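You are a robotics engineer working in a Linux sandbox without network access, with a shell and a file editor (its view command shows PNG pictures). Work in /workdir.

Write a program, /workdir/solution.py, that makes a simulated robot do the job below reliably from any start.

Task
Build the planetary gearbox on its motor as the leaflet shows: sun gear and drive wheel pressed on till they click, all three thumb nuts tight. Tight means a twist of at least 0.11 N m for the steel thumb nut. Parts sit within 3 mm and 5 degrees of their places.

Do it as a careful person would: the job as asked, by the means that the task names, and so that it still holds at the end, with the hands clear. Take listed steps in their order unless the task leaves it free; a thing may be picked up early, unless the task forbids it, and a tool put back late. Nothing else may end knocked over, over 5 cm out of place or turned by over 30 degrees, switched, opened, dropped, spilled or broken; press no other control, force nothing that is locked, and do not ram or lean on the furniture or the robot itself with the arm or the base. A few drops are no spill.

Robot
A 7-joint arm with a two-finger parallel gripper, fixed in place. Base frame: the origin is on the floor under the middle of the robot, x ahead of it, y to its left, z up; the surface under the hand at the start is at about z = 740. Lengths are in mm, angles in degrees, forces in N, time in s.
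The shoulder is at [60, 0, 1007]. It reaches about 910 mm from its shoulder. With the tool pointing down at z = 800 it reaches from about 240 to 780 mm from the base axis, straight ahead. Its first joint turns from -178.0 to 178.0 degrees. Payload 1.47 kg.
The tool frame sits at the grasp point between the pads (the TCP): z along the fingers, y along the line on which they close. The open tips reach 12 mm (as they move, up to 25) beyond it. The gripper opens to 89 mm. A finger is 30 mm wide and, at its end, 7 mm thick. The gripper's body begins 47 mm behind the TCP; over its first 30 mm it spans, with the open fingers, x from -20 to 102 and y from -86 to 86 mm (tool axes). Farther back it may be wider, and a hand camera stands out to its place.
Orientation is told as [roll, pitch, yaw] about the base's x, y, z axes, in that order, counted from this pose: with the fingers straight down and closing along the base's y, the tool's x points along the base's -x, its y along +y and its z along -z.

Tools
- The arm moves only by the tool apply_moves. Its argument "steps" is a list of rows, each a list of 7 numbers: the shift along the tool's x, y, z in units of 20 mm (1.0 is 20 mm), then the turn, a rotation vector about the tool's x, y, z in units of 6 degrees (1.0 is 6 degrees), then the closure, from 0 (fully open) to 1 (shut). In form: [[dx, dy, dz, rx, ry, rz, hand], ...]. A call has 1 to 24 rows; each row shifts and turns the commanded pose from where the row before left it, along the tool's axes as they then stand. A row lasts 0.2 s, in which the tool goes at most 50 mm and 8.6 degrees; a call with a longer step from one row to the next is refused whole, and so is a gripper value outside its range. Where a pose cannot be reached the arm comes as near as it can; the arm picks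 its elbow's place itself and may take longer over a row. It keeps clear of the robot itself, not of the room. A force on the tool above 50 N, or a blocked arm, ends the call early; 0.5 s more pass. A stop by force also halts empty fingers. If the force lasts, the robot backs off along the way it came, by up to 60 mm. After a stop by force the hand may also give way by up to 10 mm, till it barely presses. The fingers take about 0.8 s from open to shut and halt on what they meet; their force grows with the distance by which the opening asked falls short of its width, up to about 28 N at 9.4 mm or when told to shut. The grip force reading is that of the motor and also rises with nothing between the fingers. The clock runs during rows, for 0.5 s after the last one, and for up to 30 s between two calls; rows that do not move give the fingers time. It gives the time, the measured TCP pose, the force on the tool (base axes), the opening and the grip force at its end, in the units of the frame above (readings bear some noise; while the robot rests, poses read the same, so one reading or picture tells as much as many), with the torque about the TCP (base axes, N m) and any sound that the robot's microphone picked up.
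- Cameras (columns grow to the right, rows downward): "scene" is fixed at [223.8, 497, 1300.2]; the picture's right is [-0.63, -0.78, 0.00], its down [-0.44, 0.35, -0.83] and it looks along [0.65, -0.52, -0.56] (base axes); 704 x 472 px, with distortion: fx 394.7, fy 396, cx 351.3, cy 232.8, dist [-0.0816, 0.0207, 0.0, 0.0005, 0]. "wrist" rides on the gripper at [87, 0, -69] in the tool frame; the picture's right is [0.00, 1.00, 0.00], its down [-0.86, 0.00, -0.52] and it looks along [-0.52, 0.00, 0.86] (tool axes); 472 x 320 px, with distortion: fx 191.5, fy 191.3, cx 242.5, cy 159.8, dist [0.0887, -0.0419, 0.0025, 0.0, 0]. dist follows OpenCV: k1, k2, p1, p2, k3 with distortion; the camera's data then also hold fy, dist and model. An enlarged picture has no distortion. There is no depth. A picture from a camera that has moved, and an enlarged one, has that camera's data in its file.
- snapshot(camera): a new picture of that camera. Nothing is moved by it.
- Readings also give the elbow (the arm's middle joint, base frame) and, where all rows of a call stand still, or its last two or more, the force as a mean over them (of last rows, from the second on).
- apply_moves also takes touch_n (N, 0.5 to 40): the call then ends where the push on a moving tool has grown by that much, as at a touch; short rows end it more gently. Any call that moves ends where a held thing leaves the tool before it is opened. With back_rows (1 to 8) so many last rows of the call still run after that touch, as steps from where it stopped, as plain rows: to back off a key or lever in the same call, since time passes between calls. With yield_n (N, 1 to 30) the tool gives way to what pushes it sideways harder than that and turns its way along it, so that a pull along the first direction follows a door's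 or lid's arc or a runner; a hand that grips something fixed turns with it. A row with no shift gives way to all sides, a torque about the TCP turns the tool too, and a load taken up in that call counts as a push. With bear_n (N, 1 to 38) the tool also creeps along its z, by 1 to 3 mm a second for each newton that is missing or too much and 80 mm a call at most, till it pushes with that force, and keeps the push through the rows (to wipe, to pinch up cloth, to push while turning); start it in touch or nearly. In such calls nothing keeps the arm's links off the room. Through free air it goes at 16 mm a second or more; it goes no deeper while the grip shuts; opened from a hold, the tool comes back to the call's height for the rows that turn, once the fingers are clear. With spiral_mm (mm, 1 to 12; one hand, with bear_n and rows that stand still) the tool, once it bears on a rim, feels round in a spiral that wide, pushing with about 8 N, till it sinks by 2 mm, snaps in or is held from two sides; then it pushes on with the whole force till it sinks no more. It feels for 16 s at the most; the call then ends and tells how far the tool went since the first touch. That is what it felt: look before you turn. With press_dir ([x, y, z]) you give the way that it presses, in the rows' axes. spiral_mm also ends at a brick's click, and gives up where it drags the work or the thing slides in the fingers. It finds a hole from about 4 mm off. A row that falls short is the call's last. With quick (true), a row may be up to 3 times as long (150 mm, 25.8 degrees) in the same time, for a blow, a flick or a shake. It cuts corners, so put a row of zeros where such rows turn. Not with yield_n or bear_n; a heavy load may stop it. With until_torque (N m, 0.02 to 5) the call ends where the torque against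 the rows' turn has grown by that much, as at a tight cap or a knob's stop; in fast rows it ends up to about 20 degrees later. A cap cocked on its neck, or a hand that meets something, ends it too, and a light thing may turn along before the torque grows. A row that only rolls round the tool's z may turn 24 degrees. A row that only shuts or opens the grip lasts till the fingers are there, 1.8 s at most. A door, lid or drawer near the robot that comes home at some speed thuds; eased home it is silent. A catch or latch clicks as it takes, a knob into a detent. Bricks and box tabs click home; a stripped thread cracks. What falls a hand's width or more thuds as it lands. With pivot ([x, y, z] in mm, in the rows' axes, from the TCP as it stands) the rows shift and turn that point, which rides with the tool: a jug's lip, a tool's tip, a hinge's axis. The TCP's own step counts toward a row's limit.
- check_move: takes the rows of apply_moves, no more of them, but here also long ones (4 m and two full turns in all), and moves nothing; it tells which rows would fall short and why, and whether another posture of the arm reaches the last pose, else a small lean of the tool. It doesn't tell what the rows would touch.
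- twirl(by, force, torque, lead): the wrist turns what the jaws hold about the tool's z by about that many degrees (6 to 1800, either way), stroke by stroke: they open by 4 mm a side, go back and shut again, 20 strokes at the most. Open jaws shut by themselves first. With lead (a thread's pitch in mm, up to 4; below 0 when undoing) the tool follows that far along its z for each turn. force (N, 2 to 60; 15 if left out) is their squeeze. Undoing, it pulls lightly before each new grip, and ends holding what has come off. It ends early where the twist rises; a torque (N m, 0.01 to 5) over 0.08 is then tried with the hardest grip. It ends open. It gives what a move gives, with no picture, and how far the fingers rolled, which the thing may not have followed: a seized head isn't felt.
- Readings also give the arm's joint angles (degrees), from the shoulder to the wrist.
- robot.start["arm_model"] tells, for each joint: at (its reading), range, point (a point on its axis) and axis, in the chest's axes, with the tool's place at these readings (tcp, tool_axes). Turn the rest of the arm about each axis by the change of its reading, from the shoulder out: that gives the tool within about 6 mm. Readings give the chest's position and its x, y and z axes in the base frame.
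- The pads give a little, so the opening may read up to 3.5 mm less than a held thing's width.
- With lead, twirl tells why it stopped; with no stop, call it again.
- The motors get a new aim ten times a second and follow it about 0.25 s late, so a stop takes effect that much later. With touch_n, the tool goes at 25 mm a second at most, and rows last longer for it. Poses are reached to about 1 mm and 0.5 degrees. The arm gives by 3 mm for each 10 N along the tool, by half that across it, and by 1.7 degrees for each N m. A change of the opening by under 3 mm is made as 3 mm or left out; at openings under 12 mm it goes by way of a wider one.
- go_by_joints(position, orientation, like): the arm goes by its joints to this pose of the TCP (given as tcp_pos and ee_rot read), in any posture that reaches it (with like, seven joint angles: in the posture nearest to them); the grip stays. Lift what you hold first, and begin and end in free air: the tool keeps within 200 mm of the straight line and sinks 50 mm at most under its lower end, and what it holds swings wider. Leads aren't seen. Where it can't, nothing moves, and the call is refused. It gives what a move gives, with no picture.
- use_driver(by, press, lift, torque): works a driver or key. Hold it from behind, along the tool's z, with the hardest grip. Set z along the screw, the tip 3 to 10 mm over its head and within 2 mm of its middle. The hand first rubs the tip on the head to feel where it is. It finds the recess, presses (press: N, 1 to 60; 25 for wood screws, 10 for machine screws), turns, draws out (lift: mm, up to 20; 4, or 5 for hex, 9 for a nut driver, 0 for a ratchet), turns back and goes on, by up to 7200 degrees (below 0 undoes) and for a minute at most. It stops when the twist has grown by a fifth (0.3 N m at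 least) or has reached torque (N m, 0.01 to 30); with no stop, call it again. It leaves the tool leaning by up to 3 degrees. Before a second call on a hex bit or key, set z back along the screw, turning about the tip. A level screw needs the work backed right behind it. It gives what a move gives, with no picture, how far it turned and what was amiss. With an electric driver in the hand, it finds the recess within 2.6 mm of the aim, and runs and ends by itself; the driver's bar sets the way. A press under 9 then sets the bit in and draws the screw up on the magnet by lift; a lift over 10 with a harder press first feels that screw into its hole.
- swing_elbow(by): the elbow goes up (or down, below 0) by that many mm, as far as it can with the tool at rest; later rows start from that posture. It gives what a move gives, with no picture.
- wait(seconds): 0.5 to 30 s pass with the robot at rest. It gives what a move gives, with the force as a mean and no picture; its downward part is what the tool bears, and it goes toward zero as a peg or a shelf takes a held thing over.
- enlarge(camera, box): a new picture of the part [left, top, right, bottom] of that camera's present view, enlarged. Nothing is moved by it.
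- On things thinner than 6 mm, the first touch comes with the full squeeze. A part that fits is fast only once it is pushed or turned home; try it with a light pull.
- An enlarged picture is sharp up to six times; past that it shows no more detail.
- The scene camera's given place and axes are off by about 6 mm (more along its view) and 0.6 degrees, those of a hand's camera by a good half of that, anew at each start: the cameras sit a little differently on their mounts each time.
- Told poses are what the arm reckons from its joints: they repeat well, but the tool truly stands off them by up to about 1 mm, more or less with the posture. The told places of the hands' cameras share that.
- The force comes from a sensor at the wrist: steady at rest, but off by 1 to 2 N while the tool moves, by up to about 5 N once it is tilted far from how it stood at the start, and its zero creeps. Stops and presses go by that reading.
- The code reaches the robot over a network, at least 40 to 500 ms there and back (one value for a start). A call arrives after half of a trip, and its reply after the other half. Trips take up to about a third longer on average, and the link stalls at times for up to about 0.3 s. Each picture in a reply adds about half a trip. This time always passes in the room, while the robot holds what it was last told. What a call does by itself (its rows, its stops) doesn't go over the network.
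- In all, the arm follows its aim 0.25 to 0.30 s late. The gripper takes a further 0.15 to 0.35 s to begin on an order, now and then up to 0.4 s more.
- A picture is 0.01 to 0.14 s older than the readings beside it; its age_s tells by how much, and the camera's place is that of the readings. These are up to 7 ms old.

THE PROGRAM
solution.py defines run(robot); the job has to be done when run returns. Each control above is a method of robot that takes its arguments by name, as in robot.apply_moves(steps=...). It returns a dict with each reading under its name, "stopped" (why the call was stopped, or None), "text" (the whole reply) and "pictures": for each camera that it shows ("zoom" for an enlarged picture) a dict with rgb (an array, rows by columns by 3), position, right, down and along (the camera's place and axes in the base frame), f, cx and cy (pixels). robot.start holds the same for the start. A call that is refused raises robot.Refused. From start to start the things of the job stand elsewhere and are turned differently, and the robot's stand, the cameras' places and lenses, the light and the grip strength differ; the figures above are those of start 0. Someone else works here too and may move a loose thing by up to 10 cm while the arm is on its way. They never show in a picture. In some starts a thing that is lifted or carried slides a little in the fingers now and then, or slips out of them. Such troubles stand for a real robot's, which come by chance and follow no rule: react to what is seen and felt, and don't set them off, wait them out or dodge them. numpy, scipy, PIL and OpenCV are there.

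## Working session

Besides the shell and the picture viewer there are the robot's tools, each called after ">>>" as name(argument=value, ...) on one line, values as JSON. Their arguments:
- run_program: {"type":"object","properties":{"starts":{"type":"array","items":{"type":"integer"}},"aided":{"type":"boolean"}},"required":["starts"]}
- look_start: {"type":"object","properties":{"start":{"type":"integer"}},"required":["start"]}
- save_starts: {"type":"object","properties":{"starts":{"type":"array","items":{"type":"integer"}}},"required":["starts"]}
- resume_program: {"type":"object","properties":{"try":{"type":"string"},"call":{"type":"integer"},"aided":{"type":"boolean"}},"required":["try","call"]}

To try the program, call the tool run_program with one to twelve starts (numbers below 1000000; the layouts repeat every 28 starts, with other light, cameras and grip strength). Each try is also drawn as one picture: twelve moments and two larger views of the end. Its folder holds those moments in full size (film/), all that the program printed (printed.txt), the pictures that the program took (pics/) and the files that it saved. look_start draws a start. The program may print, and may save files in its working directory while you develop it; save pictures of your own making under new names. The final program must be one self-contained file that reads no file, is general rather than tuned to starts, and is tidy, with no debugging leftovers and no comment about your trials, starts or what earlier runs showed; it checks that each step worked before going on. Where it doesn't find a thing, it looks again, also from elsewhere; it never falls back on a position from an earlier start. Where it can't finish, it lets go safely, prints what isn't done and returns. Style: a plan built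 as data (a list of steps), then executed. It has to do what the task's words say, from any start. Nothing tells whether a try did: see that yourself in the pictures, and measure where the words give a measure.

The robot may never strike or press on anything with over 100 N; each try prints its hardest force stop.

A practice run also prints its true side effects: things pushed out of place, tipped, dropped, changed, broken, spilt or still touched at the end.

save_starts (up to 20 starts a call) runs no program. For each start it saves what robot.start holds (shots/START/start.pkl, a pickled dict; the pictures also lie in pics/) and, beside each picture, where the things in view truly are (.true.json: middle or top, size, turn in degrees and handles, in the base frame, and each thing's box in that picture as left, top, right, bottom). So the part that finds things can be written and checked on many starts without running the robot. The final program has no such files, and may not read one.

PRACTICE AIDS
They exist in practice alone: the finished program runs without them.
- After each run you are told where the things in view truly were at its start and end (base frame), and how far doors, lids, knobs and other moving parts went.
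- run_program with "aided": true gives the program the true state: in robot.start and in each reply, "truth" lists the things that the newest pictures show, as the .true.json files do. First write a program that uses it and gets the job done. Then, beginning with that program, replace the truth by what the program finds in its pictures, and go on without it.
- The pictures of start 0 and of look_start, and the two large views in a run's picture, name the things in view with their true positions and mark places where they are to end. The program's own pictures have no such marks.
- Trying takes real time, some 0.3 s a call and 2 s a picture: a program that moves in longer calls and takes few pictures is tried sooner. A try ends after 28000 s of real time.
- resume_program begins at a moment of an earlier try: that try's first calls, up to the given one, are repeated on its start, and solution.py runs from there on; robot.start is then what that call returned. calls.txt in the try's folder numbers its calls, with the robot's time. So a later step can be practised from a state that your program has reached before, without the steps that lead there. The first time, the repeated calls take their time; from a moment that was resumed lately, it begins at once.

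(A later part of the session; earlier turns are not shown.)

```bash
cd /workdir && cat src/b_shapes.py src/c_vision.py
```

```text
# ------------------------------------------------------------------------------------- shapes of the parts

STUD_CIRCLE = 35.5
PIN_CIRCLE = 15.0
THIRDS = (0.0, 120.0, 240.0)
PLATE_HEIGHT = 47.8
FOOT_SIZE = (43.5, 47.5)    # half the sides of the plate on which the motor stands
FOOT_HEIGHT = 4.8
ASKEW_LEAN = 3.0
FALLEN_LEAN = 35.0
INVERTED_LEAN = 150.0


@dataclass(eq=False)
class Shape:
    """A part in its own frame: the origin is under its middle, z runs up its axis."""
    name: str
    radius: float
    height: float
    period: float           # the turn that maps it onto itself; 0 for a round part
    rims: list              # (radius, z) of the circles round its axis that show from above
    solids: list            # (x, y, inner radius, outer radius, bottom, top) of the tubes that hide things
    paint: tuple            # (name of the colour, radius, z) of a circle on which that colour shows
    outlines: list = field(default_factory=list)    # further edges, as rows of a point and the piece of edge round it
    posts: list = field(default_factory=list)       # (x, y, radius, bottom, top) of smooth cylinders
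    rests: tuple = ()       # the leans at which it may come to lie after a fall
    waist: float = 0.0      # the height at which it is gripped then
    underside: list = field(default_factory=list)   # edges that show only then
    barrels: list = field(default_factory=list)     # cylinders that show only then
    ribs: list = field(default_factory=list)        # edges that show well only when it lies on its side
    likeness: float = 0.02  # by how much it may seem to fit better the wrong way up

    @property
    def bulk(self):
        """2 for the motor, 1 for the parts with lugs, 0 for the rest."""
        return self.radius // 30

    def edges(self, eye, fallen, lying):
        """Points and directions of all edges, with the flanks of its cylinders as seen from `eye`."""
        rows = self.outlines + [arc(radius, z) for radius, z in self.rims] + self.underside * fallen + self.ribs * lying
        for x, y, radius, bottom, top in self.posts + self.barrels * fallen:
            toward = eye[:2] - (x, y)
            distance = np.linalg.norm(toward)
            if distance > 0.25 * abs(eye[2] - top) + radius:
                for side in (-1, 1):
                    foot = polar(radius, bearing(toward) + side * np.degrees(np.arccos(radius / distance))) + (x, y, 0)
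                    rows.append(stroke(foot + (0, 0, bottom), foot + (0, 0, top)))
        return np.vstack(rows)

    def visible_edges(self, frame, eye):
        """The edges, in its own frame, that it shows at this pose to an eye in the base frame."""
        eye = transform(inverse(frame), eye)
        edges = self.edges(eye, has_fallen(frame), lies(frame))
        return edges[~self.hides(edges[:, :3], eye)]

    def middle(self, frame):
        return transform(frame, (0, 0, self.height / 2))

    def lowest(self, frame):
        """The height of its lowest point at this pose."""
        slope = np.linalg.norm(frame[2, :2])
        return min(transform(frame, (x, y, z))[2] - outer * slope for x, y, _, outer, *ends in self.solids for z in ends)

    def laid(self, frame, place):
        """The pose shifted so that it rests on a place, with its middle over it."""
        return shifted(frame, np.asarray(place) - (*self.middle(frame)[:2], self.lowest(frame)))

    def hides(self, points, eye):
        """Which of the points this part hides from `eye`."""
        hidden = np.zeros(len(points), bool)
        rays = eye - points
        rise = np.where(np.abs(rays[:, 2]) < 1e-6, 1e-6, rays[:, 2])
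        square = np.maximum((rays[:, :2] ** 2).sum(1), 1e-9)
        for x, y, inner, outer, bottom, top in self.solids:
            ends = np.sort(np.clip((np.array([[bottom + 0.2], [top - 0.2]]) - points[:, 2]) / rise, 0, 1), axis=0)
            offset = points[:, :2] - (x, y)
            nearest = np.clip(-(offset * rays[:, :2]).sum(1) / square, *ends)
            reach = np.linalg.norm(offset + np.vstack([ends, nearest])[..., None] * rays[:, :2], axis=2)
            hidden |= (ends[1] > ends[0]) & (reach[2] < outer - 0.15) & (reach[:2].max(0) > inner + 0.15)
        return hidden


def has_fallen(frame):
    return bool(lean_of(frame) > FALLEN_LEAN)


def lies(frame):
    return bool(FALLEN_LEAN < lean_of(frame) < INVERTED_LEAN)


def is_askew(frame):
    return bool(ASKEW_LEAN < lean_of(frame) <= FALLEN_LEAN)


def arc(radius, z, centre=(0, 0), first=0.0, last=360.0):
    count = int(np.ceil((last - first) / 360 * np.clip(6 * radius, 20, 110)))
    angle = np.radians(first + (np.arange(count) + 0.5) * (last - first) / count)
    cos, sin, length = np.cos(angle), np.sin(angle), radius * np.radians(last - first) / count
    return np.stack([centre[0] + radius * cos, centre[1] + radius * sin, z + 0 * cos, -length * sin, length * cos, 0 * cos], 1)


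def stroke(start, end, spacing=1.5):
    start, end = np.array(start, float), np.array(end, float)
    count = int(np.ceil(np.linalg.norm(end - start) / spacing))
    share = (np.arange(count)[:, None] + 0.5) / count
    return np.hstack([start + share * (end - start), np.tile((end - start) / count, (count, 1))])


def repeated(edges, period=120.0, first=0.0):
    """The edges, again and again round the axis."""
    edges = np.vstack(edges)
    turns = [upright(yaw=yaw)[:3, :3].T for yaw in np.arange(first, first + 360, period)]
    return np.vstack([np.hstack([edges[:, :3] @ turn, edges[:, 3:] @ turn]) for turn in turns])


def three(circle, *sizes):
    return [(*polar(circle, angle)[:2], *sizes) for angle in THIRDS]


def lug_outline(z):
    """The three lugs that the motor's plate, the ring gear and the cover share."""
    return repeated([arc(6.85, z, (STUD_CIRCLE, 0), -90, 90),
                     stroke((27.5, 6.85, z), (STUD_CIRCLE, 6.85, z)), stroke((27.5, -6.85, z), (STUD_CIRCLE, -6.85, z))])


def lugged_solids(inner, bottom, top):
    return ([(0, 0, inner, 27.35, bottom, top)] + three(STUD_CIRCLE, 3.6, 6.85, bottom, top)
            + three(28.5, -1, 4.5, bottom, top))


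def tooth_outline(z):
    return repeated([stroke((r0, side * w0, z), (r1, side * w1, z), 0.5) for side in (-1, 1)
                     for r0, w0, r1, w1 in ((6.4, 0.8, 7.4, 0.74), (7.4, 0.74, 8.4, 0.36))], 30)


def tooth_roots(z):
    return repeated([arc(5.95, z, first=11, last=19)], 30)


def tooth_tips():
    return repeated([stroke((8.5, 0, 1), (8.5, 0, 9))], 30)


MOTOR = Shape(
    "motor", 62, 43, 120, [(27.35, 0)],
    lugged_solids(-1, -3, 0) + three(STUD_CIRCLE, -1, 3, 0, 42.5) + [(0, 0, -1, 2.5, 0, 14.4), (0, 0, -1, 4.5, 0, 4)]
    + [(0, 0, -1, 25, -43, -3), (0, 4, -1, 43.5, -48, -43), (0, -4, -1, 43.5, -48, -43)]
    + [(x * inset, y * (inset + 4), -1, 43.5 - inset, -48, top)
       for x, y in product((-1, 1), repeat=2) for inset, top in ((24, -43), (37.5, -41))],
    ("steel", 18, 0), [lug_outline(0), repeated([arc(2.35, 43.2, (STUD_CIRCLE, 0))]), arc(1.8, 15)],
    three(STUD_CIRCLE, 3, 2, 42) + [(0, 0, 2.5, 5, 14)])
CARRIER = Shape(
    "planet carrier", 19.8, 27.5, 120, [(19.8, 4.45), (5.15, 4.5)],
    [(0, 0, 5.15, 19.8, 0, 4.45)] + three(PIN_CIRCLE, -1, 2.45, 0, 26.7), ("teal", 10, 4.5),
    [repeated([arc(1.72, 27.45, (PIN_CIRCLE, 0)), arc(2.42, 26.7, (PIN_CIRCLE, 0))])], three(PIN_CIRCLE, 2.45, 12, 26),
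    rests=(96, 114, 180), waist=2.2, underside=[arc(19.8, 0.6), arc(5.15, 0.6)])
SUN = Shape(
    "sun gear", 8.7, 10, 30, [(2.7, 10)], [(0, 0, 2.6, 8.55, 0, 10)], ("brass", 4.5, 10),
    [tooth_outline(10), tooth_roots(10)],
    rests=(90, 180), waist=5, underside=[tooth_outline(0), tooth_roots(0), arc(3.2, 0)], ribs=[tooth_tips()])
PLANET = Shape(
    "planet gear", 8.7, 18, 30, [(2.9, 18), (5.2, 18)], [(0, 0, 2.6, 5.7, 0, 17.9), (0, 0, 2.6, 8.55, 0, 10)],
    ("white", 4.2, 18), [tooth_outline(10)], [(0, 0, 5.8, 11, 17)],
    rests=(90, 110, 180), waist=5, underside=[tooth_outline(0), arc(2.9, 0)], ribs=[tooth_tips()], likeness=0.18)
RING = Shape(
    "ring gear", 42.5, 28.8, 120, [(24.05, 28.8), (27.38, 28.8)], lugged_solids(24, 0, 28.8), ("orange", 25.7, 28.8),
    [lug_outline(28.8), repeated([arc(3.2, 28.8, (STUD_CIRCLE, 0))])])
OUTPUT = Shape(
    "output carrier", 19.8, 35.8, 120, [(19.85, 6.35), (3.2, 35.8)], [(0, 0, -1, 19.8, 0, 6.35), (0, 0, -1, 3.95, 0, 35.1)],
    ("teal", 10, 6.4), [repeated([arc(2.74, 6.35, (PIN_CIRCLE, 0))])], [(0, 0, 3.95, 14, 34.5)],
    rests=(118,), waist=3.2, underside=[arc(19.85, 0)])
COVER = Shape(
    "gearbox cover", 42.5, 13.8, 120, [(27.35, 5.1), (14.75, 13.7), (11.22, 13.8), (5.33, 9.4)],
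    lugged_solids(5, 0, 5.1) + [(0, 0, 11.2, 14.75, 0, 13.7), (0, 0, 5.3, 14.75, 0, 9.4)],
    ("dark", 21, 5), [lug_outline(5.1), repeated([arc(3.24, 5.1, (STUD_CIRCLE, 0))])])
BEARING = Shape(
    "output bearing", 11, 7, 0, [(10.55, 6.9), (9.4, 6.9), (5.97, 6.9), (4.5, 6.9)], [(0, 0, 4.2, 11, 0, 6.5)], ("red", 7.8, 7))
NUT = Shape(
    "steel thumb nut", 8.6, 16.3, 0, [(8.25, 16.3), (3.74, 16.3)], [(0, 0, 3.2, 8.25, 7, 16.3), (0, 0, 3.2, 5.85, 0, 7)],
    ("steel", 6, 16), posts=[(0, 0, 8.4, 7.5, 16)],
    rests=(70, 90, 180), waist=11.5, underside=[arc(5.8, 0.1), arc(3.8, 0), arc(8.25, 7)], barrels=[(0, 0, 5.9, 0.5, 6.5)])
WHEEL = Shape(
    "drive wheel", 10, 17, 0, [(9.95, 16.65)], [(0, 0, -1, 9.95, 0.5, 16.65)], ("black", 6, 17), [arc(9.92, 0.8)],
    rests=(90, 180), waist=8.5, underside=[arc(4.2, 0)], barrels=[(0, 0, 10, 1, 16)])
KINDS = (MOTOR, RING, COVER, CARRIER, OUTPUT, BEARING, WHEEL, SUN, PLANET, NUT)


# ------------------------------------------------------------------------------------- shape of the gripper

FULL_OPENING = 89.0
CORNER_RADIUS = 4.0


def tip_length(opening):
    """How far the finger tips reach beyond the TCP: they swing on links 55 mm long."""
    return np.sqrt(55.0 ** 2 - (opening / 2 - 8.9) ** 2) - 30.0


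class Hand:
    """The gripper at an opening, as boxes in the tool's frame."""

    def __init__(self, opening):
        self.opening = opening
        pad, tip = opening / 2, tip_length(opening)
        finger = np.array([[(-15, pad, tip - 50), (15, pad + 7, tip)],
                           [(-8.5, pad, tip - 60), (8.5, pad + 13, tip - 8)],
                           [(-15, pad, -75), (15, 51 + 0.4 * opening, tip - 62)]])
        body, camera = [(-25, -52, -140), (25, 52, -45)], [(66, -18, -110), (104, 18, -47)]
        plug, wrist = [(-62, -25, -140), (-25, 25, -95)], [(-50, -50, -300), (50, 50, -140)]
        self.boxes = np.vstack([finger, np.sort(finger * (1, -1, 1), axis=1), [body, camera, plug, wrist]])

    def hides(self, points, eye):
        """Which of the points the fingers hide from `eye`."""
        rays = np.where(np.abs(eye - points) < 1e-6, 1e-6, eye - points)
        boxes = self.boxes[:6] + np.array([[-0.5], [0.5]])
        crossings = np.sort((boxes[:, :, None] - points) / rays, axis=1)
        return (np.maximum(crossings[:, 0].max(2), 0) < crossings[:, 1].min(2)).any(0)

    @cached_property
    def skin(self):
        """Points on the undersides and the ends of the boxes, closest together near the finger tips."""
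        points = []
        for low, high in self.boxes:
            spacing = 2.5 if high[2] > 0 else 7.0
            x, y, z = (np.linspace(a, b, int((b - a) / spacing) + 2) for a, b in zip(low, high))
            for face in ((x, y, z[-1:]), (x[[0, -1]], y, z[::-2])):
                points.append(np.stack(np.meshgrid(*face), -1).reshape(-1, 3))
        points = np.vstack(points)
        corner = np.clip(np.abs(points[:, 0]) - 15 + CORNER_RADIUS, 0, CORNER_RADIUS)
        lowest = tip_length(self.opening) - CORNER_RADIUS + np.sqrt(CORNER_RADIUS ** 2 - corner ** 2)
        return np.column_stack([points[:, :2], np.minimum(points[:, 2], lowest)])

    def lowest(self, tool):
        return transform(tool, self.skin)[:, 2].min()


@cache
def hand_at(opening):
    return Hand(opening)


# ------------------------------------------------------------------------------------------------ vision
EDGE_CONTRAST = 0.7

# The least and the most that a colour differs from the table's: brightness, red over green, green over blue.
PAINTS = {
    "orange": ((-1.2, 0.25, 0.0), (0.4, 1.0, 0.9)),
    "dark": ((-1.3, -0.3, -0.5), (-0.1, 0.05, -0.06)),
    "teal": ((-1.2, -1.1, -0.55), (0.3, -0.28, -0.08)),
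    "red": ((-1.7, 0.3, -0.4), (0.0, 1.3, 0.2)),
    "black": ((-3.0, -0.3, -0.5), (-0.75, 0.15, 0.15)),
    "brass": ((-1.3, -0.1, 0.3), (0.9, 0.4, 1.6)),
    "white": ((-0.1, -0.25, -0.5), (1.2, 0.02, -0.06)),
    "steel": ((-1.0, -0.25, -0.5), (1.3, 0.04, -0.02)),
}


class View:
    """An enlarged picture with the pose of its camera."""

    def __init__(self, picture, camera):
        self.told, self.camera = camera_pose(picture), camera
        self.focal, self.centre = picture["f"], np.array([picture["cx"], picture["cy"]])
        self.image = np.sqrt(picture["rgb"].astype(np.float32))
        self.smooth = cv2.GaussianBlur(self.image, (0, 0), 0.8)
        self.size = np.array(self.image.shape[1::-1])

    def project(self, points):
        """The pixels of points given in the camera's frame."""
        return self.focal * points[..., :2] / np.maximum(points[..., 2:], 1.0) + self.centre

    def pixels(self, points):
        return self.project(transform(inverse(self.camera), points))

    def corners(self):
        return np.array([[0, 0], [1, 0], [1, 1], [0, 1]]) * self.size

    def on_plane(self, pixels, z):
        """The points of a level plane that these pixels show; for rays near the horizon, points far out."""
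        rays = np.column_stack([(pixels - self.centre) / self.focal, np.ones(len(pixels))]) @ self.camera[:3, :3].T
        return self.camera[:3, 3] + rays * (z - self.camera[2, 3]) / np.minimum(rays[:, 2:], -0.2)

    def shows(self, pixels, margin=2):
        return ((pixels > margin) & (pixels < self.size - 1 - margin)).all(-1)


def camera_pose(picture):
    matrix = np.eye(4)
    matrix[:3] = np.transpose([picture[key] for key in ("right", "down", "along", "position")])
    return matrix


def sample(image, pixels):
    pixels = pixels.astype(np.float32)
    return cv2.remap(image, pixels[..., 0], pixels[..., 1], cv2.INTER_LINEAR, borderMode=cv2.BORDER_REPLICATE)


class TopView:
    """Pictures from one camera place, laid flat on a level plane, where level circles show as circles."""

    def __init__(self, views, low, high, z, grain):
        self.eye, self.low, self.z, self.grain = views[0].camera[:3, 3], np.array(low, float), z, grain
        self.size = np.ceil((np.array(high) - low) / grain).astype(int)
        self.image = np.zeros((*self.size[::-1], 3), np.float32)
        tensor = np.zeros_like(self.image)
        for view in views:
            corners = (view.on_plane(view.corners(), z)[:, :2] - self.low) / grain
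            first, last = np.clip([corners.min(0), corners.max(0)], 0, self.size).astype(int)
            if min(last - first) < 4:
                continue
< truncated lines 313-377 >
...e.visible_edges(frame, self.eye)
                points = transform(frame, edges[:, :3])
                along = (self.cells(points + edges[:, 3:] @ frame[:3, :3].T) - self.cells(points)) @ (1, 1j)
                scores = (self.alignment(self.cells(points + shifts[:, None]), along) - 0.25) @ np.abs(along)
                options.append((scores.max(), lean, heading, shifted(frame, shifts[scores.argmax()])))
        best = []
        for _, lean, heading, frame in sorted(options, key=lambda option: -option[0]):
            if len(best) < 5 and all(lean != other or abs(wrap(heading - way)) > 30 for other, way, _ in best):
                best.append((lean, heading, frame))
        return [frame for _, _, frame in best]

    def best_yaw(self, shape, position):
        """The yaw at which the outlines of a shape at this position run along edges best, and how well."""
        if not shape.period:
            return 0.0, 0.0
        edges = np.vstack(shape.outlines)
        yaws = np.arange(0, shape.period, 1.0)
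        turn = np.exp(1j * np.radians(yaws))[:, None]
        flat, along = edges[:, :2] @ (1, 1j) * turn, edges[:, 3:5] @ (1, 1j) * turn
        fit = self.alignment(self.cells(np.dstack([flat.real, flat.imag, edges[:, 2] + 0 * flat.real]) + position), along).mean(1)
        return yaws[fit.argmax()], fit.max()

    def colour(self, position, radius, z, warmest=1.0):
        """The median colour on a circle, or on its warmest share, as logarithms of red, green and blue."""
        colours = sample(self.image, self.cells(arc(radius, z)[None, :, :3] + position))[0]
        colours = 2 * np.log(colours[colours[:, 0] > 0] + 1)
        colours = colours[np.argsort(colours[:, 2] - colours[:, 0])[:int(warmest * len(colours))]]
        return np.median(colours, 0) if len(colours) else np.zeros(3)

    def tint(self, shape, position, circle=None):
        """The colour of a shape's top against the table round it: brightness, red over green, green over blue."""
        table = self.colour(np.array([*position[:2], self.z]), shape.radius + 14, 0, warmest=0.6)
        red, green, blue = self.colour(position, *(circle or shape.paint[1:])) - table
        return np.array([green, red - green, green - blue])

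    def body_tint(self, found):
        """The same for a part that may lie any way."""
        radius, z = (0.55 * found.shape.radius, found.shape.waist) if has_fallen(found.pose) else found.shape.paint[1:]
        return self.tint(found.shape, transform(found.pose, (0, 0, z)), (radius, 0))


@dataclass(eq=False)
class Found:
    shape: Shape
    pose: np.ndarray
    quality: float = 1.0    # the share of its visible outline that lies on edges of the picture
    extent: float = 0.0     # how much outline that is
    view: View = None
    handled: bool = False   # whether the hand has laid it down like this

    @property
    def middle(self):
        return self.shape.middle(self.pose)


class Match(NamedTuple):
    points: np.ndarray      # on the shape's edges, in its own frame
    found: np.ndarray       # the pixels of the picture's edges next to them
    across: np.ndarray      # the directions in which these were sought
    strength: np.ndarray    # their contrast, from 0 to 1
    sharpness: np.ndarray   # pixels to the mm
    weight: np.ndarray      # low where an edge runs along the line of sight


@dataclass
class Sight:
    """A shape in a picture.  `place` gives its pose in the camera's frame from the numbers that are sought."""
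    view: View
    shape: Shape
    place: callable
    blockers: list = field(default_factory=list)    # (shape, pose in the base frame) of what may hide it

    def match(self, numbers, width):
        """The visible edge points, each with the picture's edge within `width` of it."""
        view, frame = self.view, self.place(numbers)
        edges = self.shape.visible_edges(view.camera @ frame, view.camera[:3, 3])
        points = transform(frame, edges[:, :3])
        visible = view.shows(view.project(points), 4)
        for blocker, where in self.blockers:
            into = inverse(where) @ view.camera
            visible &= ~blocker.hides(transform(into, points), into[:3, 3])
        edges, points = edges[visible], points[visible]
        if len(edges) == 0:
            return Match(np.zeros((0, 3)), *np.zeros((2, 0, 2)), *np.zeros((3, 0)))
        pixels, sharpness = view.project(points), view.focal / points[:, 2]
        along = view.project(points + 0.01 * unit(edges[:, 3:]) @ frame[:3, :3].T) - pixels
        weight, along = np.minimum(np.linalg.norm(along, axis=1) / (0.01 * sharpness), 1), unit(along)
        across = along[:, ::-1] * (1, -1)
        reach = max(1.5, width * np.median(sharpness))
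        offsets = np.arange(-np.ceil(reach) - 1.5, np.ceil(reach) + 1.6, 0.5)
        probes = pixels[:, None] + across[:, None] * offsets[:, None]
        profile = sum(sample(view.smooth, probes + k * along[:, None]) for k in (-1.2, 0, 1.2)) / 3
        slope = np.linalg.norm(profile[:, 4:] - profile[:, :-4], axis=2)
        before, here, after = slope[:, :-2], slope[:, 1:-1], slope[:, 2:]
        merit = np.where((here >= before) & (here > after), np.sqrt(here), 0) * np.exp(-(offsets[3:-3] / reach) ** 2)
        pick = np.arange(len(edges)), merit.argmax(1)
        bend = np.minimum(before[pick] - 2 * here[pick] + after[pick], -1e-6)
        offset = offsets[3:-3][pick[1]] + np.clip(0.25 * (before[pick] - after[pick]) / bend, -0.5, 0.5)
        strength = np.clip(here[pick] / EDGE_CONTRAST - 0.4, 0, 1) * (merit[pick] > 0)
        return Match(edges[:, :3], pixels + across * offset[:, None], across, strength, sharpness, weight)

    def misfit(self, numbers, match):
        """By how many mm each edge point misses its edge in the picture."""
        pixels = self.view.project(transform(self.place(numbers), match.points))
        return ((pixels - match.found) * match.across).sum(1) / match.sharpness

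    def rate(self, numbers):
        """The shape at these numbers, with how well its visible outline lies on edges of the picture."""
        match = self.match(numbers, 0.4)
        agreement = (np.abs(self.misfit(numbers, match)) < 0.15 + 0.5 / match.sharpness) * np.sqrt(match.strength)
        extent = max(match.weight.sum(), 30)
        return Found(self.shape, self.view.camera @ self.place(numbers), agreement @ match.weight / extent, extent, self.view)


def refine(sights, numbers, spreads, widths=(1.2, 0.7, 0.4, 0.3, 0.3)):
    """The numbers for which the shapes' edges lie on those of the pictures; `spreads` hold them near their start."""
    start = numbers = np.array(numbers, float)
    stiffness = np.diag(1 / np.array(spreads, float) ** 2)
    for width in widths:
        matches = [sight.match(numbers, width) for sight in sights]
        strength = np.concatenate([match.strength for match in matches])

        def misfits(values):
            return np.concatenate([sight.misfit(values, match) for sight, match in zip(sights, matches)])

        error = misfits(numbers)
        slopes = np.transpose([misfits(numbers + 0.01 * axis) - error for axis in np.eye(len(numbers))]) / 0.01
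        change = np.zeros(len(numbers))
        for _ in range(6):
            weight = strength / (1 + ((error + slopes @ change) / (0.4 * width)) ** 2) / 0.3 ** 2
            change = -np.linalg.solve(slopes.T * weight @ slopes + stiffness,
                                      slopes.T * weight @ error + stiffness @ (numbers - start))
        numbers = numbers + change
    return numbers


def fit(view, shape, guess, blockers=(), shift=(3, 3, 0.01), turn=(0.01, 0.01, 5), heading=0.0, spins=(0,), **options):
    """The pose of a shape near the guess, which is tried with each of the spins about its axis.

    `shift` and `turn` tell how far off the guess may be, in level axes whose x points along `heading`.
    """
    spreads = [*shift, *turn[:2], turn[2] if shape.period or has_fallen(guess) else 0.01]
    level = upright(guess[:3, 3], heading)
    before, finds = inverse(view.camera) @ level, []
    for spin in spins:
        after = inverse(level) @ guess @ upright(yaw=spin)
        sight = Sight(view, shape, lambda numbers: before @ pose(numbers[:3], numbers[3:]) @ after, list(blockers))
        finds.append(sight.rate(refine([sight], np.zeros(6), spreads, **options)))
    return max(finds, key=lambda found: found.quality)


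def search(view, shape, position, reach, blockers=(), slack=0.01, by_colour=False, fallen=False, before=None):
    """The shape as it fits best within `reach` of a position, or None; its height may be off by `slack`.

    It is taken to stand upright, unless it may have fallen.  From straight above a part looks much the same
    either way up, so the reverse of how it lay `before` has to fit clearly better.
    """
    position = np.array(position, float)
    eye = view.camera[:3, 3]
    lift = shape.height * np.linalg.norm(position[:2] - eye[:2]) / (eye[2] - position[2] - shape.height)
    half = reach + 1.4 * shape.radius + 16 + lift
    grain = max(0.2, 0.047 * shape.radius * fallen, 0.15 * slack, half / 260, 0.9 * np.linalg.norm(eye - position) / view.focal)
    top = TopView([view], position[:2] - half, position[:2] + half, position[2], grain)
    places = [place for _, place in top.candidates(shape, position[2], 12) if np.linalg.norm(place - position) <= reach
              and (not by_colour or painted(shape, top.tint(shape, place)))]
    guesses = [upright(place, top.best_yaw(shape, place)[0]) for place in places[:3]]
    if not fallen:
        return max((fit(view, shape, guess, blockers, (3, 3, slack)) for guess in guesses),
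                   key=lambda found: found.quality, default=None)

    def support(found):
        reverse = before and found.pose[:3, 2] @ before.pose[:3, 2] < -0.85
        doubt = max(shape.likeness, 0.15 * before.handled) if reverse else 0.1 * is_askew(found.pose)
        return found.extent * (found.quality - 0.5 - doubt)

    expected = [before.pose] if before and has_fallen(before.pose) else []
    options = [fit(view, shape, guess, blockers, turn=(4 if shape.period and lies(guess) else 0.01, 0.01, 5),
                   heading=bearing(guess[:2, 2])) for guess in guesses + expected + top.best_lies(shape, position, reach)]
    if shape.radius > 15 and all(found.quality < 0.7 for found in options):
        options += chain(*(fits_askew(view, shape, guess, blockers) for guess in guesses[:2]))
    return max((found for found in options if painted(shape, top.body_tint(found), 0.15)), key=support, default=None)


def fits_askew(view, shape, guess, blockers):
    """Fits of a broad part that has come to rest with one side on something else."""
    for lean, way in product((8, 20), range(0, 360, 45)):
        tipped = shape.laid(pose(turn=polar(lean, way)) @ guess, guess[:3, 3])
        found = fit(view, shape, tipped, blockers, (5, 5, 2), (6, 6, 8), widths=(4, 3, 2, 1.2, 0.7, 0.4, 0.3))
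        if is_askew(found.pose):
            yield found


def seen_twice(finds):
    """The part at the place where the lines of sight to two finds of it meet, or None if they do not."""
    eyes = np.array([found.view.camera[:3, 3] for found in finds])
    rays = np.array([found.middle for found in finds]) - eyes
    first, second = eyes + rays * np.linalg.lstsq(rays.T * (1, -1), eyes[1] - eyes[0], rcond=None)[0][:, None]
    best = max(finds, key=lambda found: found.quality)
    if np.linalg.norm(first - second) > 1.5:
        return None
    return Found(best.shape, shifted(best.pose, (first + second) / 2 - best.middle), np.mean([found.quality for found in finds]))


def painted(shape, tint, margin=0.0):
    low, high = np.array(PAINTS[shape.paint[0]])
    margin = margin * np.array([5, 1, 1.5])
    return bool(np.all((tint > low - margin) & (tint < high + margin)))


class Camera:
    """The wrist camera.

    The pose that it is told to have is `told_mount` on the tool, moved by `offset` along the base's axes.
    `correction` leads from there to its true pose.
    """

    def __init__(self, robot, arm):
        self.robot, self.arm = robot, arm
        self.lens = robot.start["pictures"]["wrist"]
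        self.told_mount = inverse(arm.pose) @ camera_pose(self.lens)
        self.offset, self.correction = np.zeros(3), np.eye(4)

    @property
    def mount(self):
        return self.told_mount @ self.correction

    def tool_at(self, told):
        """The tool's pose at a picture, which tells it more finely than the readings do."""
        return shifted(told, -self.offset) @ inverse(self.told_mount)

    def match_readings(self, tools, tolds):
        """Brings the told poses into line with the tool's readings, from pairs of them at several headings."""
        terms = np.vstack([np.hstack([tool[:3, :3], np.eye(3)[:, :2]]) for tool in tools])
        gaps = np.concatenate([told[:3, 3] - tool[:3, 3] for tool, told in zip(tools, tolds)])
        solution = np.linalg.lstsq(terms, gaps, rcond=None)[0]
        turn = np.mean([turn_of(inverse(tool) @ told) for tool, told in zip(tools, tolds)], 0)
        self.told_mount, self.offset = pose(solution[:3], turn), np.append(solution[3:], 0)

    def fingers(self, view):
        """The gripper, as something that hides things in a picture just taken."""
        return Hand(self.arm.opening), self.tool_at(view.told)

    def enlarge(self, box):
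        picture = self.robot.enlarge(camera="wrist", box=[int(round(side)) for side in box])["pictures"]["zoom"]
        return View(picture, self.tool_at(camera_pose(picture)) @ self.mount)

    def aim_at(self, centre, radius):
        """An enlarged picture of a ball round a point."""
        lens = self.lens
        corners = np.array([polar(radius, angle) for angle in range(0, 360, 30)])
        points = transform(inverse(self.arm.pose @ self.mount), centre) + corners
        flat = points[:, :2] / np.maximum(points[:, 2:], 1.0)
        square = np.minimum((flat ** 2).sum(1, keepdims=True), 2.0)
        pixels = lens["f"] * flat * (1 + lens["dist"][0] * square + lens["dist"][1] * square ** 2) + (lens["cx"], lens["cy"])
        size = np.array(lens["rgb"].shape[1::-1])
        half = np.minimum(np.maximum(np.ptp(pixels, axis=0) / 2, size / 12), size / 2)
        middle = np.clip((pixels.min(0) + pixels.max(0)) / 2, half, size - half)
        return self.enlarge([*(middle - half), *(middle + half)])

    def overview(self, z):
        """All that shows above the open fingers, laid flat at height z."""
        height, width = self.lens["rgb"].shape[:2]
        views = [self.enlarge([left * width, top * height, (left + 0.315) * width, (top + 0.325) * height])
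                 for top in (0, 0.31) for left in (0.055, 0.35, 0.645)]
        corners = np.vstack([view.on_plane(view.corners(), z) for view in views])[:, :2]
        eye = views[0].camera[:2, 3]
        return TopView(views, np.maximum(corners.min(0), eye - 450), np.minimum(corners.max(0), eye + 450), z, 0.75)
```

```bash
cd /workdir && cat src/d_arm.py src/e_bench.py
```

```text
# --------------------------------------------------------------------------------------------------- arm

WRIST_LIMIT = 158.0
ZERO_TURN = pose(turn=(0, 180, 0))


class Arm:
    """Moves the tool and keeps the latest readings."""

    def __init__(self, robot):
        self.robot = robot
        self.reading = robot.start
        self.aim = self.pose
        self.closure = 0.0
        self.held_width = 0.0       # of the part in the fingers
        self.clicked = False
        self.shoulder = np.array([60.0, 0.0, 1007.0])

    @property
    def pose(self):
        turn = Rotation.from_euler("xyz", self.reading["ee_rot"], degrees=True).as_rotvec(degrees=True)
        return pose(self.reading["tcp_pos"], turn) @ ZERO_TURN

    @property
    def force(self):
        return np.array(self.reading.get("mean force", self.reading["ft_force"]))

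    @property
    def opening(self):
        return self.reading["gripper_width"]

    def azimuth(self, position):
        return bearing(position[:2] - self.shoulder[:2])

    def wrist_turn(self, tool):
        """The heading counted from straight outward, which is about what the last joint has to turn."""
        return wrap(yaw_of(tool) - self.azimuth(tool[:3, 3]))

    def spare_reach(self, tool):
        """How far the arm is from being stretched out or folded up at this pose."""
        x, y, z = transform(inverse(tool), self.shoulder)
        span = np.hypot(np.hypot(x, y) - 76.0, z + 247.0)
        return min(648.8 - span, span - 170.0)

    def take(self, reading, aim=None):
        """Notes a reply.  Without `aim`, the commanded pose is taken to be the measured one."""
        self.reading = reading
        self.aim = self.pose if aim is None else aim
        heard = str(reading.get("heard"))
        self.clicked |= "snap" in heard or "click" in heard
        if self.opening < 0.6 * self.held_width or self.held_width and "left the tool" in str(reading["stopped"]):
            self.held_width = 0.0
            raise Dropped
        return reading["stopped"]

    def follow(self, path, rest=0, **options):
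        """Runs through the poses, one row each; tells why it was stopped, if it was."""
        path = list(path) + [path[-1] if path else self.aim] * rest
        path = [part for start, end in zip([self.aim] + path, path) for part in self.in_rows(start, end)]
        for first in range(0, len(path), 24):
            rows, last = [], self.aim
            for target in path[first:first + 24]:
                step = inverse(last) @ target
                rows.append([*map(float, step[:3, 3] / 20), *map(float, turn_of(step) / 6), self.closure])
                last = target
            reading = self.robot.apply_moves(steps=rows, **options)
            if self.take(reading, None if reading["stopped"] else last):
                return reading["stopped"]
        return None

    def in_rows(self, start, end):
        """The poses of a step, split up if it is too long for one row."""
        step = inverse(start) @ end
        only_rolls = np.allclose(step[:3, 2:], np.eye(4)[:3, 2:])
        return self.line(end, 49.0, 23.9 if only_rolls else 8.5, start)

    def line(self, target, step=30.0, turn=7.0, start=None):
        """The poses of a straight way to the target."""
        start = self.aim if start is None else start
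        shift, rotation = target[:3, 3] - start[:3, 3], turn_of(target @ inverse(start))
        count = int(max(1, np.ceil(np.linalg.norm(shift) / step), np.ceil(np.linalg.norm(rotation) / turn)))
        spin = pose(turn=turn_of(start))
        return [pose(start[:3, 3] + shift * k / count, rotation * k / count) @ spin for k in range(1, count + 1)]

    def roll(self, by, step, start=None):
        """The poses of a turn about the tool's z."""
        start = self.aim if start is None else start
        count = int(max(1, np.ceil(abs(by) / step)))
        return [start @ upright(yaw=by * k / count) for k in range(1, count + 1)]

    def placed(self, position, like):
        """The pose at a position that has the wrist turn and the tilt of another."""
        return tool_pose(position, self.azimuth(position) + self.wrist_turn(like), tilt_of(like))

    def swing(self, target, start=None, step=42.0):
        """The poses of a way round the shoulder on which the wrist stays within its range."""
        def coordinates(tool):
            position = tool[:3, 3]
            return np.array([np.linalg.norm(position[:2] - self.shoulder[:2]), self.azimuth(position), position[2],
                             self.wrist_turn(tool), tilt_of(tool)])

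        first, last = coordinates(self.aim if start is None else start), coordinates(target)
        radius, azimuth, height, wrist, tilt = change = last - first
        length = np.linalg.norm([radius, np.radians(azimuth) * max(first[0], last[0]), height])
        count = int(max(1, np.ceil(length / step), np.ceil(np.hypot(azimuth + wrist, tilt) / 8)))
        path = []
        for k in range(1, count):
            radius, azimuth, height, wrist, tilt = first + change * k / count
            path.append(tool_pose(polar(radius, azimuth, height) + self.shoulder * (1, 1, 0), azimuth + wrist, tilt))
        return path + [target]

    def travel(self, target, height):
        """Goes up to a height, across and down to the target, and comes to rest."""
        start, end = (raised(tool, max(0.0, height - tool[2, 3])) for tool in (self.aim, target))
        if apart(start, end) < 3 and np.linalg.norm(turn_of(inverse(start) @ end)) < 6:
            path = self.line(target)
        else:
            path = self.line(start) + [start] + self.swing(end, start) + [end] + self.line(target, start=end)
        self.go(path)

    def go(self, path):
        """Runs through poses in free air and comes to rest."""
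        if self.follow(path, rest=1):
            raise Trouble("the arm was stopped on its way: " + self.reading["stopped"])

    @property
    def wound_up(self):
        """Whether the elbow has drifted far to one side."""
        return abs(self.reading["joint angles"][2]) > 25

    def unwind(self, target):
        """Goes by the joints to the target, with the elbow upright."""
        like = [self.azimuth(target[:3, 3]), 10, 0, 100, 0, 70, -self.wrist_turn(target)]
        angles = Rotation.from_matrix((target @ ZERO_TURN)[:3, :3]).as_euler("xyz", degrees=True)
        reading = self.robot.go_by_joints(position=target[:3, 3].tolist(), orientation=angles.tolist(),
                                          like=[float(angle) for angle in like])
        self.take(reading, None if reading["stopped"] else target)

    def set_opening(self, opening):
        """Sets the opening that the next rows ask for."""
        self.closure = float(np.clip(1 - opening / FULL_OPENING, 0, 1))
        self.held_width *= opening == 0

    def grip(self, opening, rest=0):
        self.set_opening(opening)
        return self.follow([], rest=1 + rest)


# ------------------------------------------------------------------------------------- what is on the table

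TABLE_GUESS = 740.0
SHAFT_HEIGHT = 15.0
TRAVEL_HEIGHT = 185.0
CLEAR_FIT = 0.6
GOOD_FIT = 0.5
FAIR_FIT = 0.45
FARTHEST_ROLL = 260.0
LEAFLET_GAP = 150.0     # the least by which it stands behind the motor
LEAFLET_LEAN = 25.0


def hidden_by(thing, point, eye):
    into = inverse(thing.pose)
    return thing.shape.hides(transform(into, [point]), transform(into, eye))[0]


class Bench:
    """Finds the motor and the loose parts, and knows where there is room."""

    def __init__(self, arm, camera, wanted):
        self.arm, self.camera = arm, camera
        self.table = TABLE_GUESS
        self.wanted = wanted    # the shapes of the motor and of the parts that are not on it yet
        self.things = []        # the motor and the loose parts
        self.built = []         # the parts that are on the motor
        self.places = []        # all places where a thing has lain
        self.mirages = []       # places where a closer look showed nothing
        self.falls = {}         # for each shape, where such a part last fell

    @property
    def motor(self):
        return self.of_kind(MOTOR)[0]

    def of_kind(self, shape):
        return sorted((thing for thing in self.things if thing.shape is shape), key=lambda thing: -thing.quality)

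    def lacks(self, shape):
        return len(self.of_kind(shape)) < self.wanted.count(shape)

    @property
    def stack(self):
        return self.of_kind(MOTOR)[:1] + self.built

    @property
    def stack_top(self):
        return max(thing.pose[2, 3] + thing.shape.height for thing in self.stack)

    def in_stack(self, shape):
        return next(thing for thing in self.stack if thing.shape is shape)

    def ground(self, place):
        """The point on which a thing at this place rests: on the table, or on the motor's foot."""
        on_foot = np.all(np.abs(transform(inverse(self.motor.pose), place)[:2]) < FOOT_SIZE)
        return np.array([*place[:2], self.table + FOOT_HEIGHT * on_foot])

    def travel(self, target):
        """Takes the empty hand to the target, and rights the elbow on the way if it needs that."""
        arm = self.arm
        if arm.wound_up:
            station = self.stations(arm.azimuth(arm.aim[:3, 3]))[0]
            arm.go(arm.line(raised(arm.aim, max(0, station[2, 3] - arm.aim[2, 3]))))
            arm.unwind(station)
        arm.travel(target, self.table + TRAVEL_HEIGHT)

    def stations(self, azimuth):
        """Two poses for the tool that together show the table in one direction, near and far."""
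        foot = self.arm.shoulder * (1, 1, 0)
        return [tool_pose(foot + polar(radius, azimuth, self.table + 260), azimuth, tilt)
                for radius, tilt in ((480, 0), (550, 31))]

    def look_at(self, place, kinds):
        """Notes the things of these kinds that lie round a place."""
        azimuth = self.arm.azimuth(place)
        radius = np.clip(np.linalg.norm(place[:2] - self.arm.shoulder[:2]) - 50, 300, 620)
        self.arm.set_opening(FULL_OPENING)
        self.travel(tool_pose(self.arm.shoulder * (1, 1, 0) + polar(radius, azimuth, self.table + 190), azimuth, 15))
        self.look_round(kinds)

    def survey(self, kinds, azimuth):
        """Looks over the table, from one direction outward, till all things of these kinds are found."""
        ahead = [azimuth + 38 * k for k in sorted(range(-2, 3), key=lambda k: abs(azimuth + 38 * k) + 100 * abs(k))]
        self.arm.set_opening(FULL_OPENING)
        while ahead and any(map(self.lacks, kinds)):
            stations = self.stations(ahead.pop(0))
            for station in stations[::-1] if tilt_of(self.arm.aim) > 20 else stations:
                if any(map(self.lacks, kinds)):
                    self.travel(station)
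                    self.look_round(kinds)
            if self.of_kind(MOTOR):
                ahead.sort(key=lambda direction: abs(direction - self.arm.azimuth(self.motor.pose[:3, 3])))

    def look_round(self, kinds):
        """Notes the things of these kinds that show from where the arm stands."""
        top = self.camera.overview(self.table)
        self.note_upright(top, kinds)
        for shape in kinds:
            if shape in self.falls and self.lacks(shape):
                self.note_fallen(top, shape)

    def note_upright(self, top, kinds):
        leads = []
        for shape in kinds:
            for score, place in top.candidates(shape, self.table + PLATE_HEIGHT * (shape is MOTOR), 25):
                if shape.period == 120 and shape.radius > 30:
                    score = min(score, 1.5 * top.best_yaw(shape, place)[1])
                if score > 0.35 and painted(shape, top.tint(shape, place)) and (
                        shape is MOTOR or not self.behind_stack(place + (0, 0, shape.height), top.eye)):
                    leads.append((shape, place, score))
        pictures = []
        for shape, place, _ in sorted(leads, key=lambda lead: (-lead[0].radius // 15, -lead[2])):
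            if any(self.overlap(thing, shape, place) and (thing.shape is shape or thing.shape.radius > 2 * shape.radius)
                   for thing in self.things):
                continue
            near = [view for where, view in pictures if np.linalg.norm(where - place) < 5]
            if not near:
                near = [self.camera.aim_at(place + (0, 0, shape.height / 2), shape.radius + 22)]
                pictures.append((place, near[0]))
            found = search(near[0], shape, place, 5, self.blockers(place) * (shape is not MOTOR), 4, by_colour=True)
            if found and found.quality > GOOD_FIT:
                self.note(found)

    def note_fallen(self, top, shape):
        """Looks at what is not accounted for round the place of a fall, the nearest first."""
        def distance(place):
            return np.linalg.norm((place - self.falls[shape])[:2])

        def depth(place):
            return (place[:2] - self.motor.pose[:2, 3]) @ self.motor.pose[:2, 0]

        leaflet = max(LEAFLET_GAP, max(map(depth, self.places)) + 40)
        others = [thing for thing in self.things if thing.shape.bulk >= shape.bulk]
        middles = [top.eye + (place - top.eye) / top.scale(self.table + min(shape.radius, shape.height))
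                   for place in top.clutter(0.8 * shape.radius)]
        middles = [middle for middle in middles if distance(middle) < FARTHEST_ROLL and depth(middle) < leaflet
                   and not self.behind_stack(middle, top.eye)
                   and not any(hidden_by(thing, middle, top.eye) or self.overlap(thing, shape, middle) for thing in others)]
        finds = []
        for middle in sorted(middles, key=distance)[:10]:
            view = self.camera.aim_at(middle, shape.radius + 22)
            found = search(view, shape, self.ground(middle), shape.radius + 3, self.blockers(middle), fallen=True)
            if found and found.quality > CLEAR_FIT and self.note(found):
                return
            finds += [found] if found and found.quality > FAIR_FIT else []
        for found in sorted(finds, key=lambda found: -found.quality):
            if self.note(found):
                return

    def behind_stack(self, point, eye):
        return any(hidden_by(thing, point, eye) for thing in self.stack)

    def blockers(self, place):
        """The motor and what is on it, if they may hide something at this place."""
        return [(thing.shape, thing.pose) for thing in self.stack if apart(thing.pose, pose(place)) < 160]

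    @staticmethod
    def overlap(thing, shape, place):
        """Whether a shape at this place would be where the thing is; on the motor's foot there is room."""
        span = sum(36 if kind is MOTOR else kind.radius for kind in (thing.shape, shape))
        return np.linalg.norm(thing.middle[:2] - place[:2]) < 0.65 * span

    def note(self, found):
        """Keeps a find, unless a bulkier thing or a better fit is there, or closer looks showed nothing; tells whether."""
        rivals = [thing for thing in self.things if self.overlap(thing, found.shape, found.middle)]
        if (any((thing.shape.bulk, thing.quality) >= (found.shape.bulk, found.quality) for thing in rivals)
                or sum(np.linalg.norm(found.middle[:2] - place) < 10 for place in self.mirages) > 1):
            return False
        self.things = [thing for thing in self.things if thing not in rivals] + [found]
        self.places.append(found.middle[:2])
        return True

    def forget(self, part):
        self.things.remove(part)
        self.mirages.append(part.middle[:2])

    def calibrate(self):
        """Finds how the camera truly sits on the hand, from views of the motor from several sides."""
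        arm, camera, motor = self.arm, self.camera, self.motor
        centre = motor.pose[:3, 3]
        outward = arm.azimuth(centre)
        motor.pose = turned_near(motor.pose, outward, 120)
        finds, tools, tolds = [], [], []
        for turn, back in ((0, 80), (-120, 0), (120, 0), (0, 0)):
            station = tool_pose(centre + polar(-back, outward, 80), outward + turn)
            arm.travel(station, station[2, 3] if finds else self.table + TRAVEL_HEIGHT)
            view = camera.aim_at(centre + (0, 0, 18), 58)
            tools.append(arm.pose)
            tolds.append(view.told)
            found = search(view, MOTOR, centre, 20, slack=4)
            if found:
                found = fit(view, MOTOR, turned_near(found.pose, outward, 120), shift=(3, 3, 5), turn=(1, 1, 3))
            if found and found.quality > GOOD_FIT:
                finds.append(found)
        if len(finds) < 3:
            raise Trouble("the motor did not show well enough to calibrate the camera")

        def placer(view):
            return lambda n: inverse(view.told @ pose(n[:3], n[3:6])) @ motor.pose @ upright(n[6:9], n[9])

        marks = np.array([polar(STUD_CIRCLE, angle, z) for angle in THIRDS for z in (0, 43)])
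        spreads = np.array([4, 4, 4, 0.5, 0.5, 0.5, 20, 20, 20, 10])

        def misfits(numbers):
            return np.concatenate([(seen.view.project(transform(placer(seen.view)(numbers), marks))
                                    - seen.view.pixels(transform(seen.pose, marks))).ravel() for seen in finds]
                                  + [numbers / spreads])

        numbers = least_squares(misfits, np.zeros(10)).x
        numbers = refine([Sight(seen.view, MOTOR, placer(seen.view)) for seen in finds], numbers, spreads, (0.7, 0.4, 0.3, 0.3))
        camera.correction = pose(numbers[:3], numbers[3:6])
        camera.match_readings(tools, tolds)
        motor.pose = shifted(motor.pose @ upright(numbers[6:9], numbers[9]), -camera.offset)
        self.feel_height()

    def feel_height(self):
        """Touches the motor's shaft, since views from all round leave the camera's height open."""
        arm, camera, motor = self.arm, self.camera, self.motor
        heading = arm.azimuth(motor.pose[:3, 3])
        touching = tool_pose(motor.pose[:3, 3] + polar(3.5, heading + 90, SHAFT_HEIGHT + tip_length(0)), heading)
        arm.grip(0)
        if arm.follow(arm.line(raised(touching, 18)), touch_n=4) or not arm.follow(
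                arm.line(raised(touching, -16), step=1.5), touch_n=3):
            raise Trouble("the motor's shaft is not where it shows")
        error = arm.pose[2, 3] - touching[2, 3]
        arm.follow(arm.line(raised(arm.aim, 60)))
        camera.correction = inverse(camera.told_mount) @ pose((0, 0, -error)) @ camera.mount
        motor.pose = raised(motor.pose, error)
        self.table = motor.pose[2, 3] - PLATE_HEIGHT
        parts, self.things = [thing for thing in self.things if thing is not motor], [motor]
        for part in parts:
            seen_at = part.view.pixels(part.pose[None, :3, 3])
            part.view.camera = camera.tool_at(part.view.told) @ camera.mount
            part.pose = upright(part.view.on_plane(seen_at, self.table)[0], yaw_of(part.pose))
            self.note(part)

    def clearance(self, tool, hand, things):
        """How far the hand at this pose stays from these things.  Heights are known better, and count fourfold."""
        skin = transform(tool, hand.skin)
        columns = np.array([[*transform(thing.pose, (x, y, top)), radius] for thing in things if apart(thing.pose, tool) < 340
                            for x, y, _, radius, _, top in thing.shape.solids]).reshape(-1, 4)
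        skin = skin[skin[:, 2] < columns[:, 2].max(initial=0) + 10]
        beside = np.hypot(skin[:, :1] - columns[:, 0], skin[:, 1:2] - columns[:, 1]) - columns[:, 3]
        return np.maximum(beside, 4 * (skin[:, 2:] - columns[:, 2])).min(initial=10.0)

    def leaflet_clearance(self, tool, hand, part, gap=30.0):
        """The same for a leaflet that leans back from a gap behind the part, or from well behind the motor."""
        into = inverse(self.motor.pose)
        foot = max(transform(into, part.middle)[0] + part.shape.radius + gap, LEAFLET_GAP)
        skin = transform(into @ tool, hand.skin)
        return (foot + (skin[:, 2] + PLATE_HEIGHT) * np.tan(np.radians(LEAFLET_LEAN)) - skin[:, 0]).min()

    def free_spots(self, near):
        """Roomy places within easy reach, the best first, among the places where things have lain."""
        places = np.array(self.places)
        spots = np.vstack([(share * places[:, None] + (1 - share) * places).reshape(-1, 2) for share in (0, 0.25, 0.5)])
        room = np.min([np.linalg.norm(spots - thing.pose[:2, 3], axis=1) - thing.shape.radius * (1 + 0.7 * (thing.shape is MOTOR))
                       for thing in self.things], 0)
        radius = np.linalg.norm(spots - self.arm.shoulder[:2], axis=1)
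        merit = np.minimum(room, 75) - np.maximum(0, np.abs(radius - 510) - 80) - 0.02 * np.linalg.norm(spots - near[:2], axis=1)
        best = []
        for spot in spots[np.argsort(-merit)]:
            if len(best) < 5 and all(np.linalg.norm(spot - other[:2]) > 35 for other in best):
                best.append(np.array([*spot, self.table]))
        return best
```

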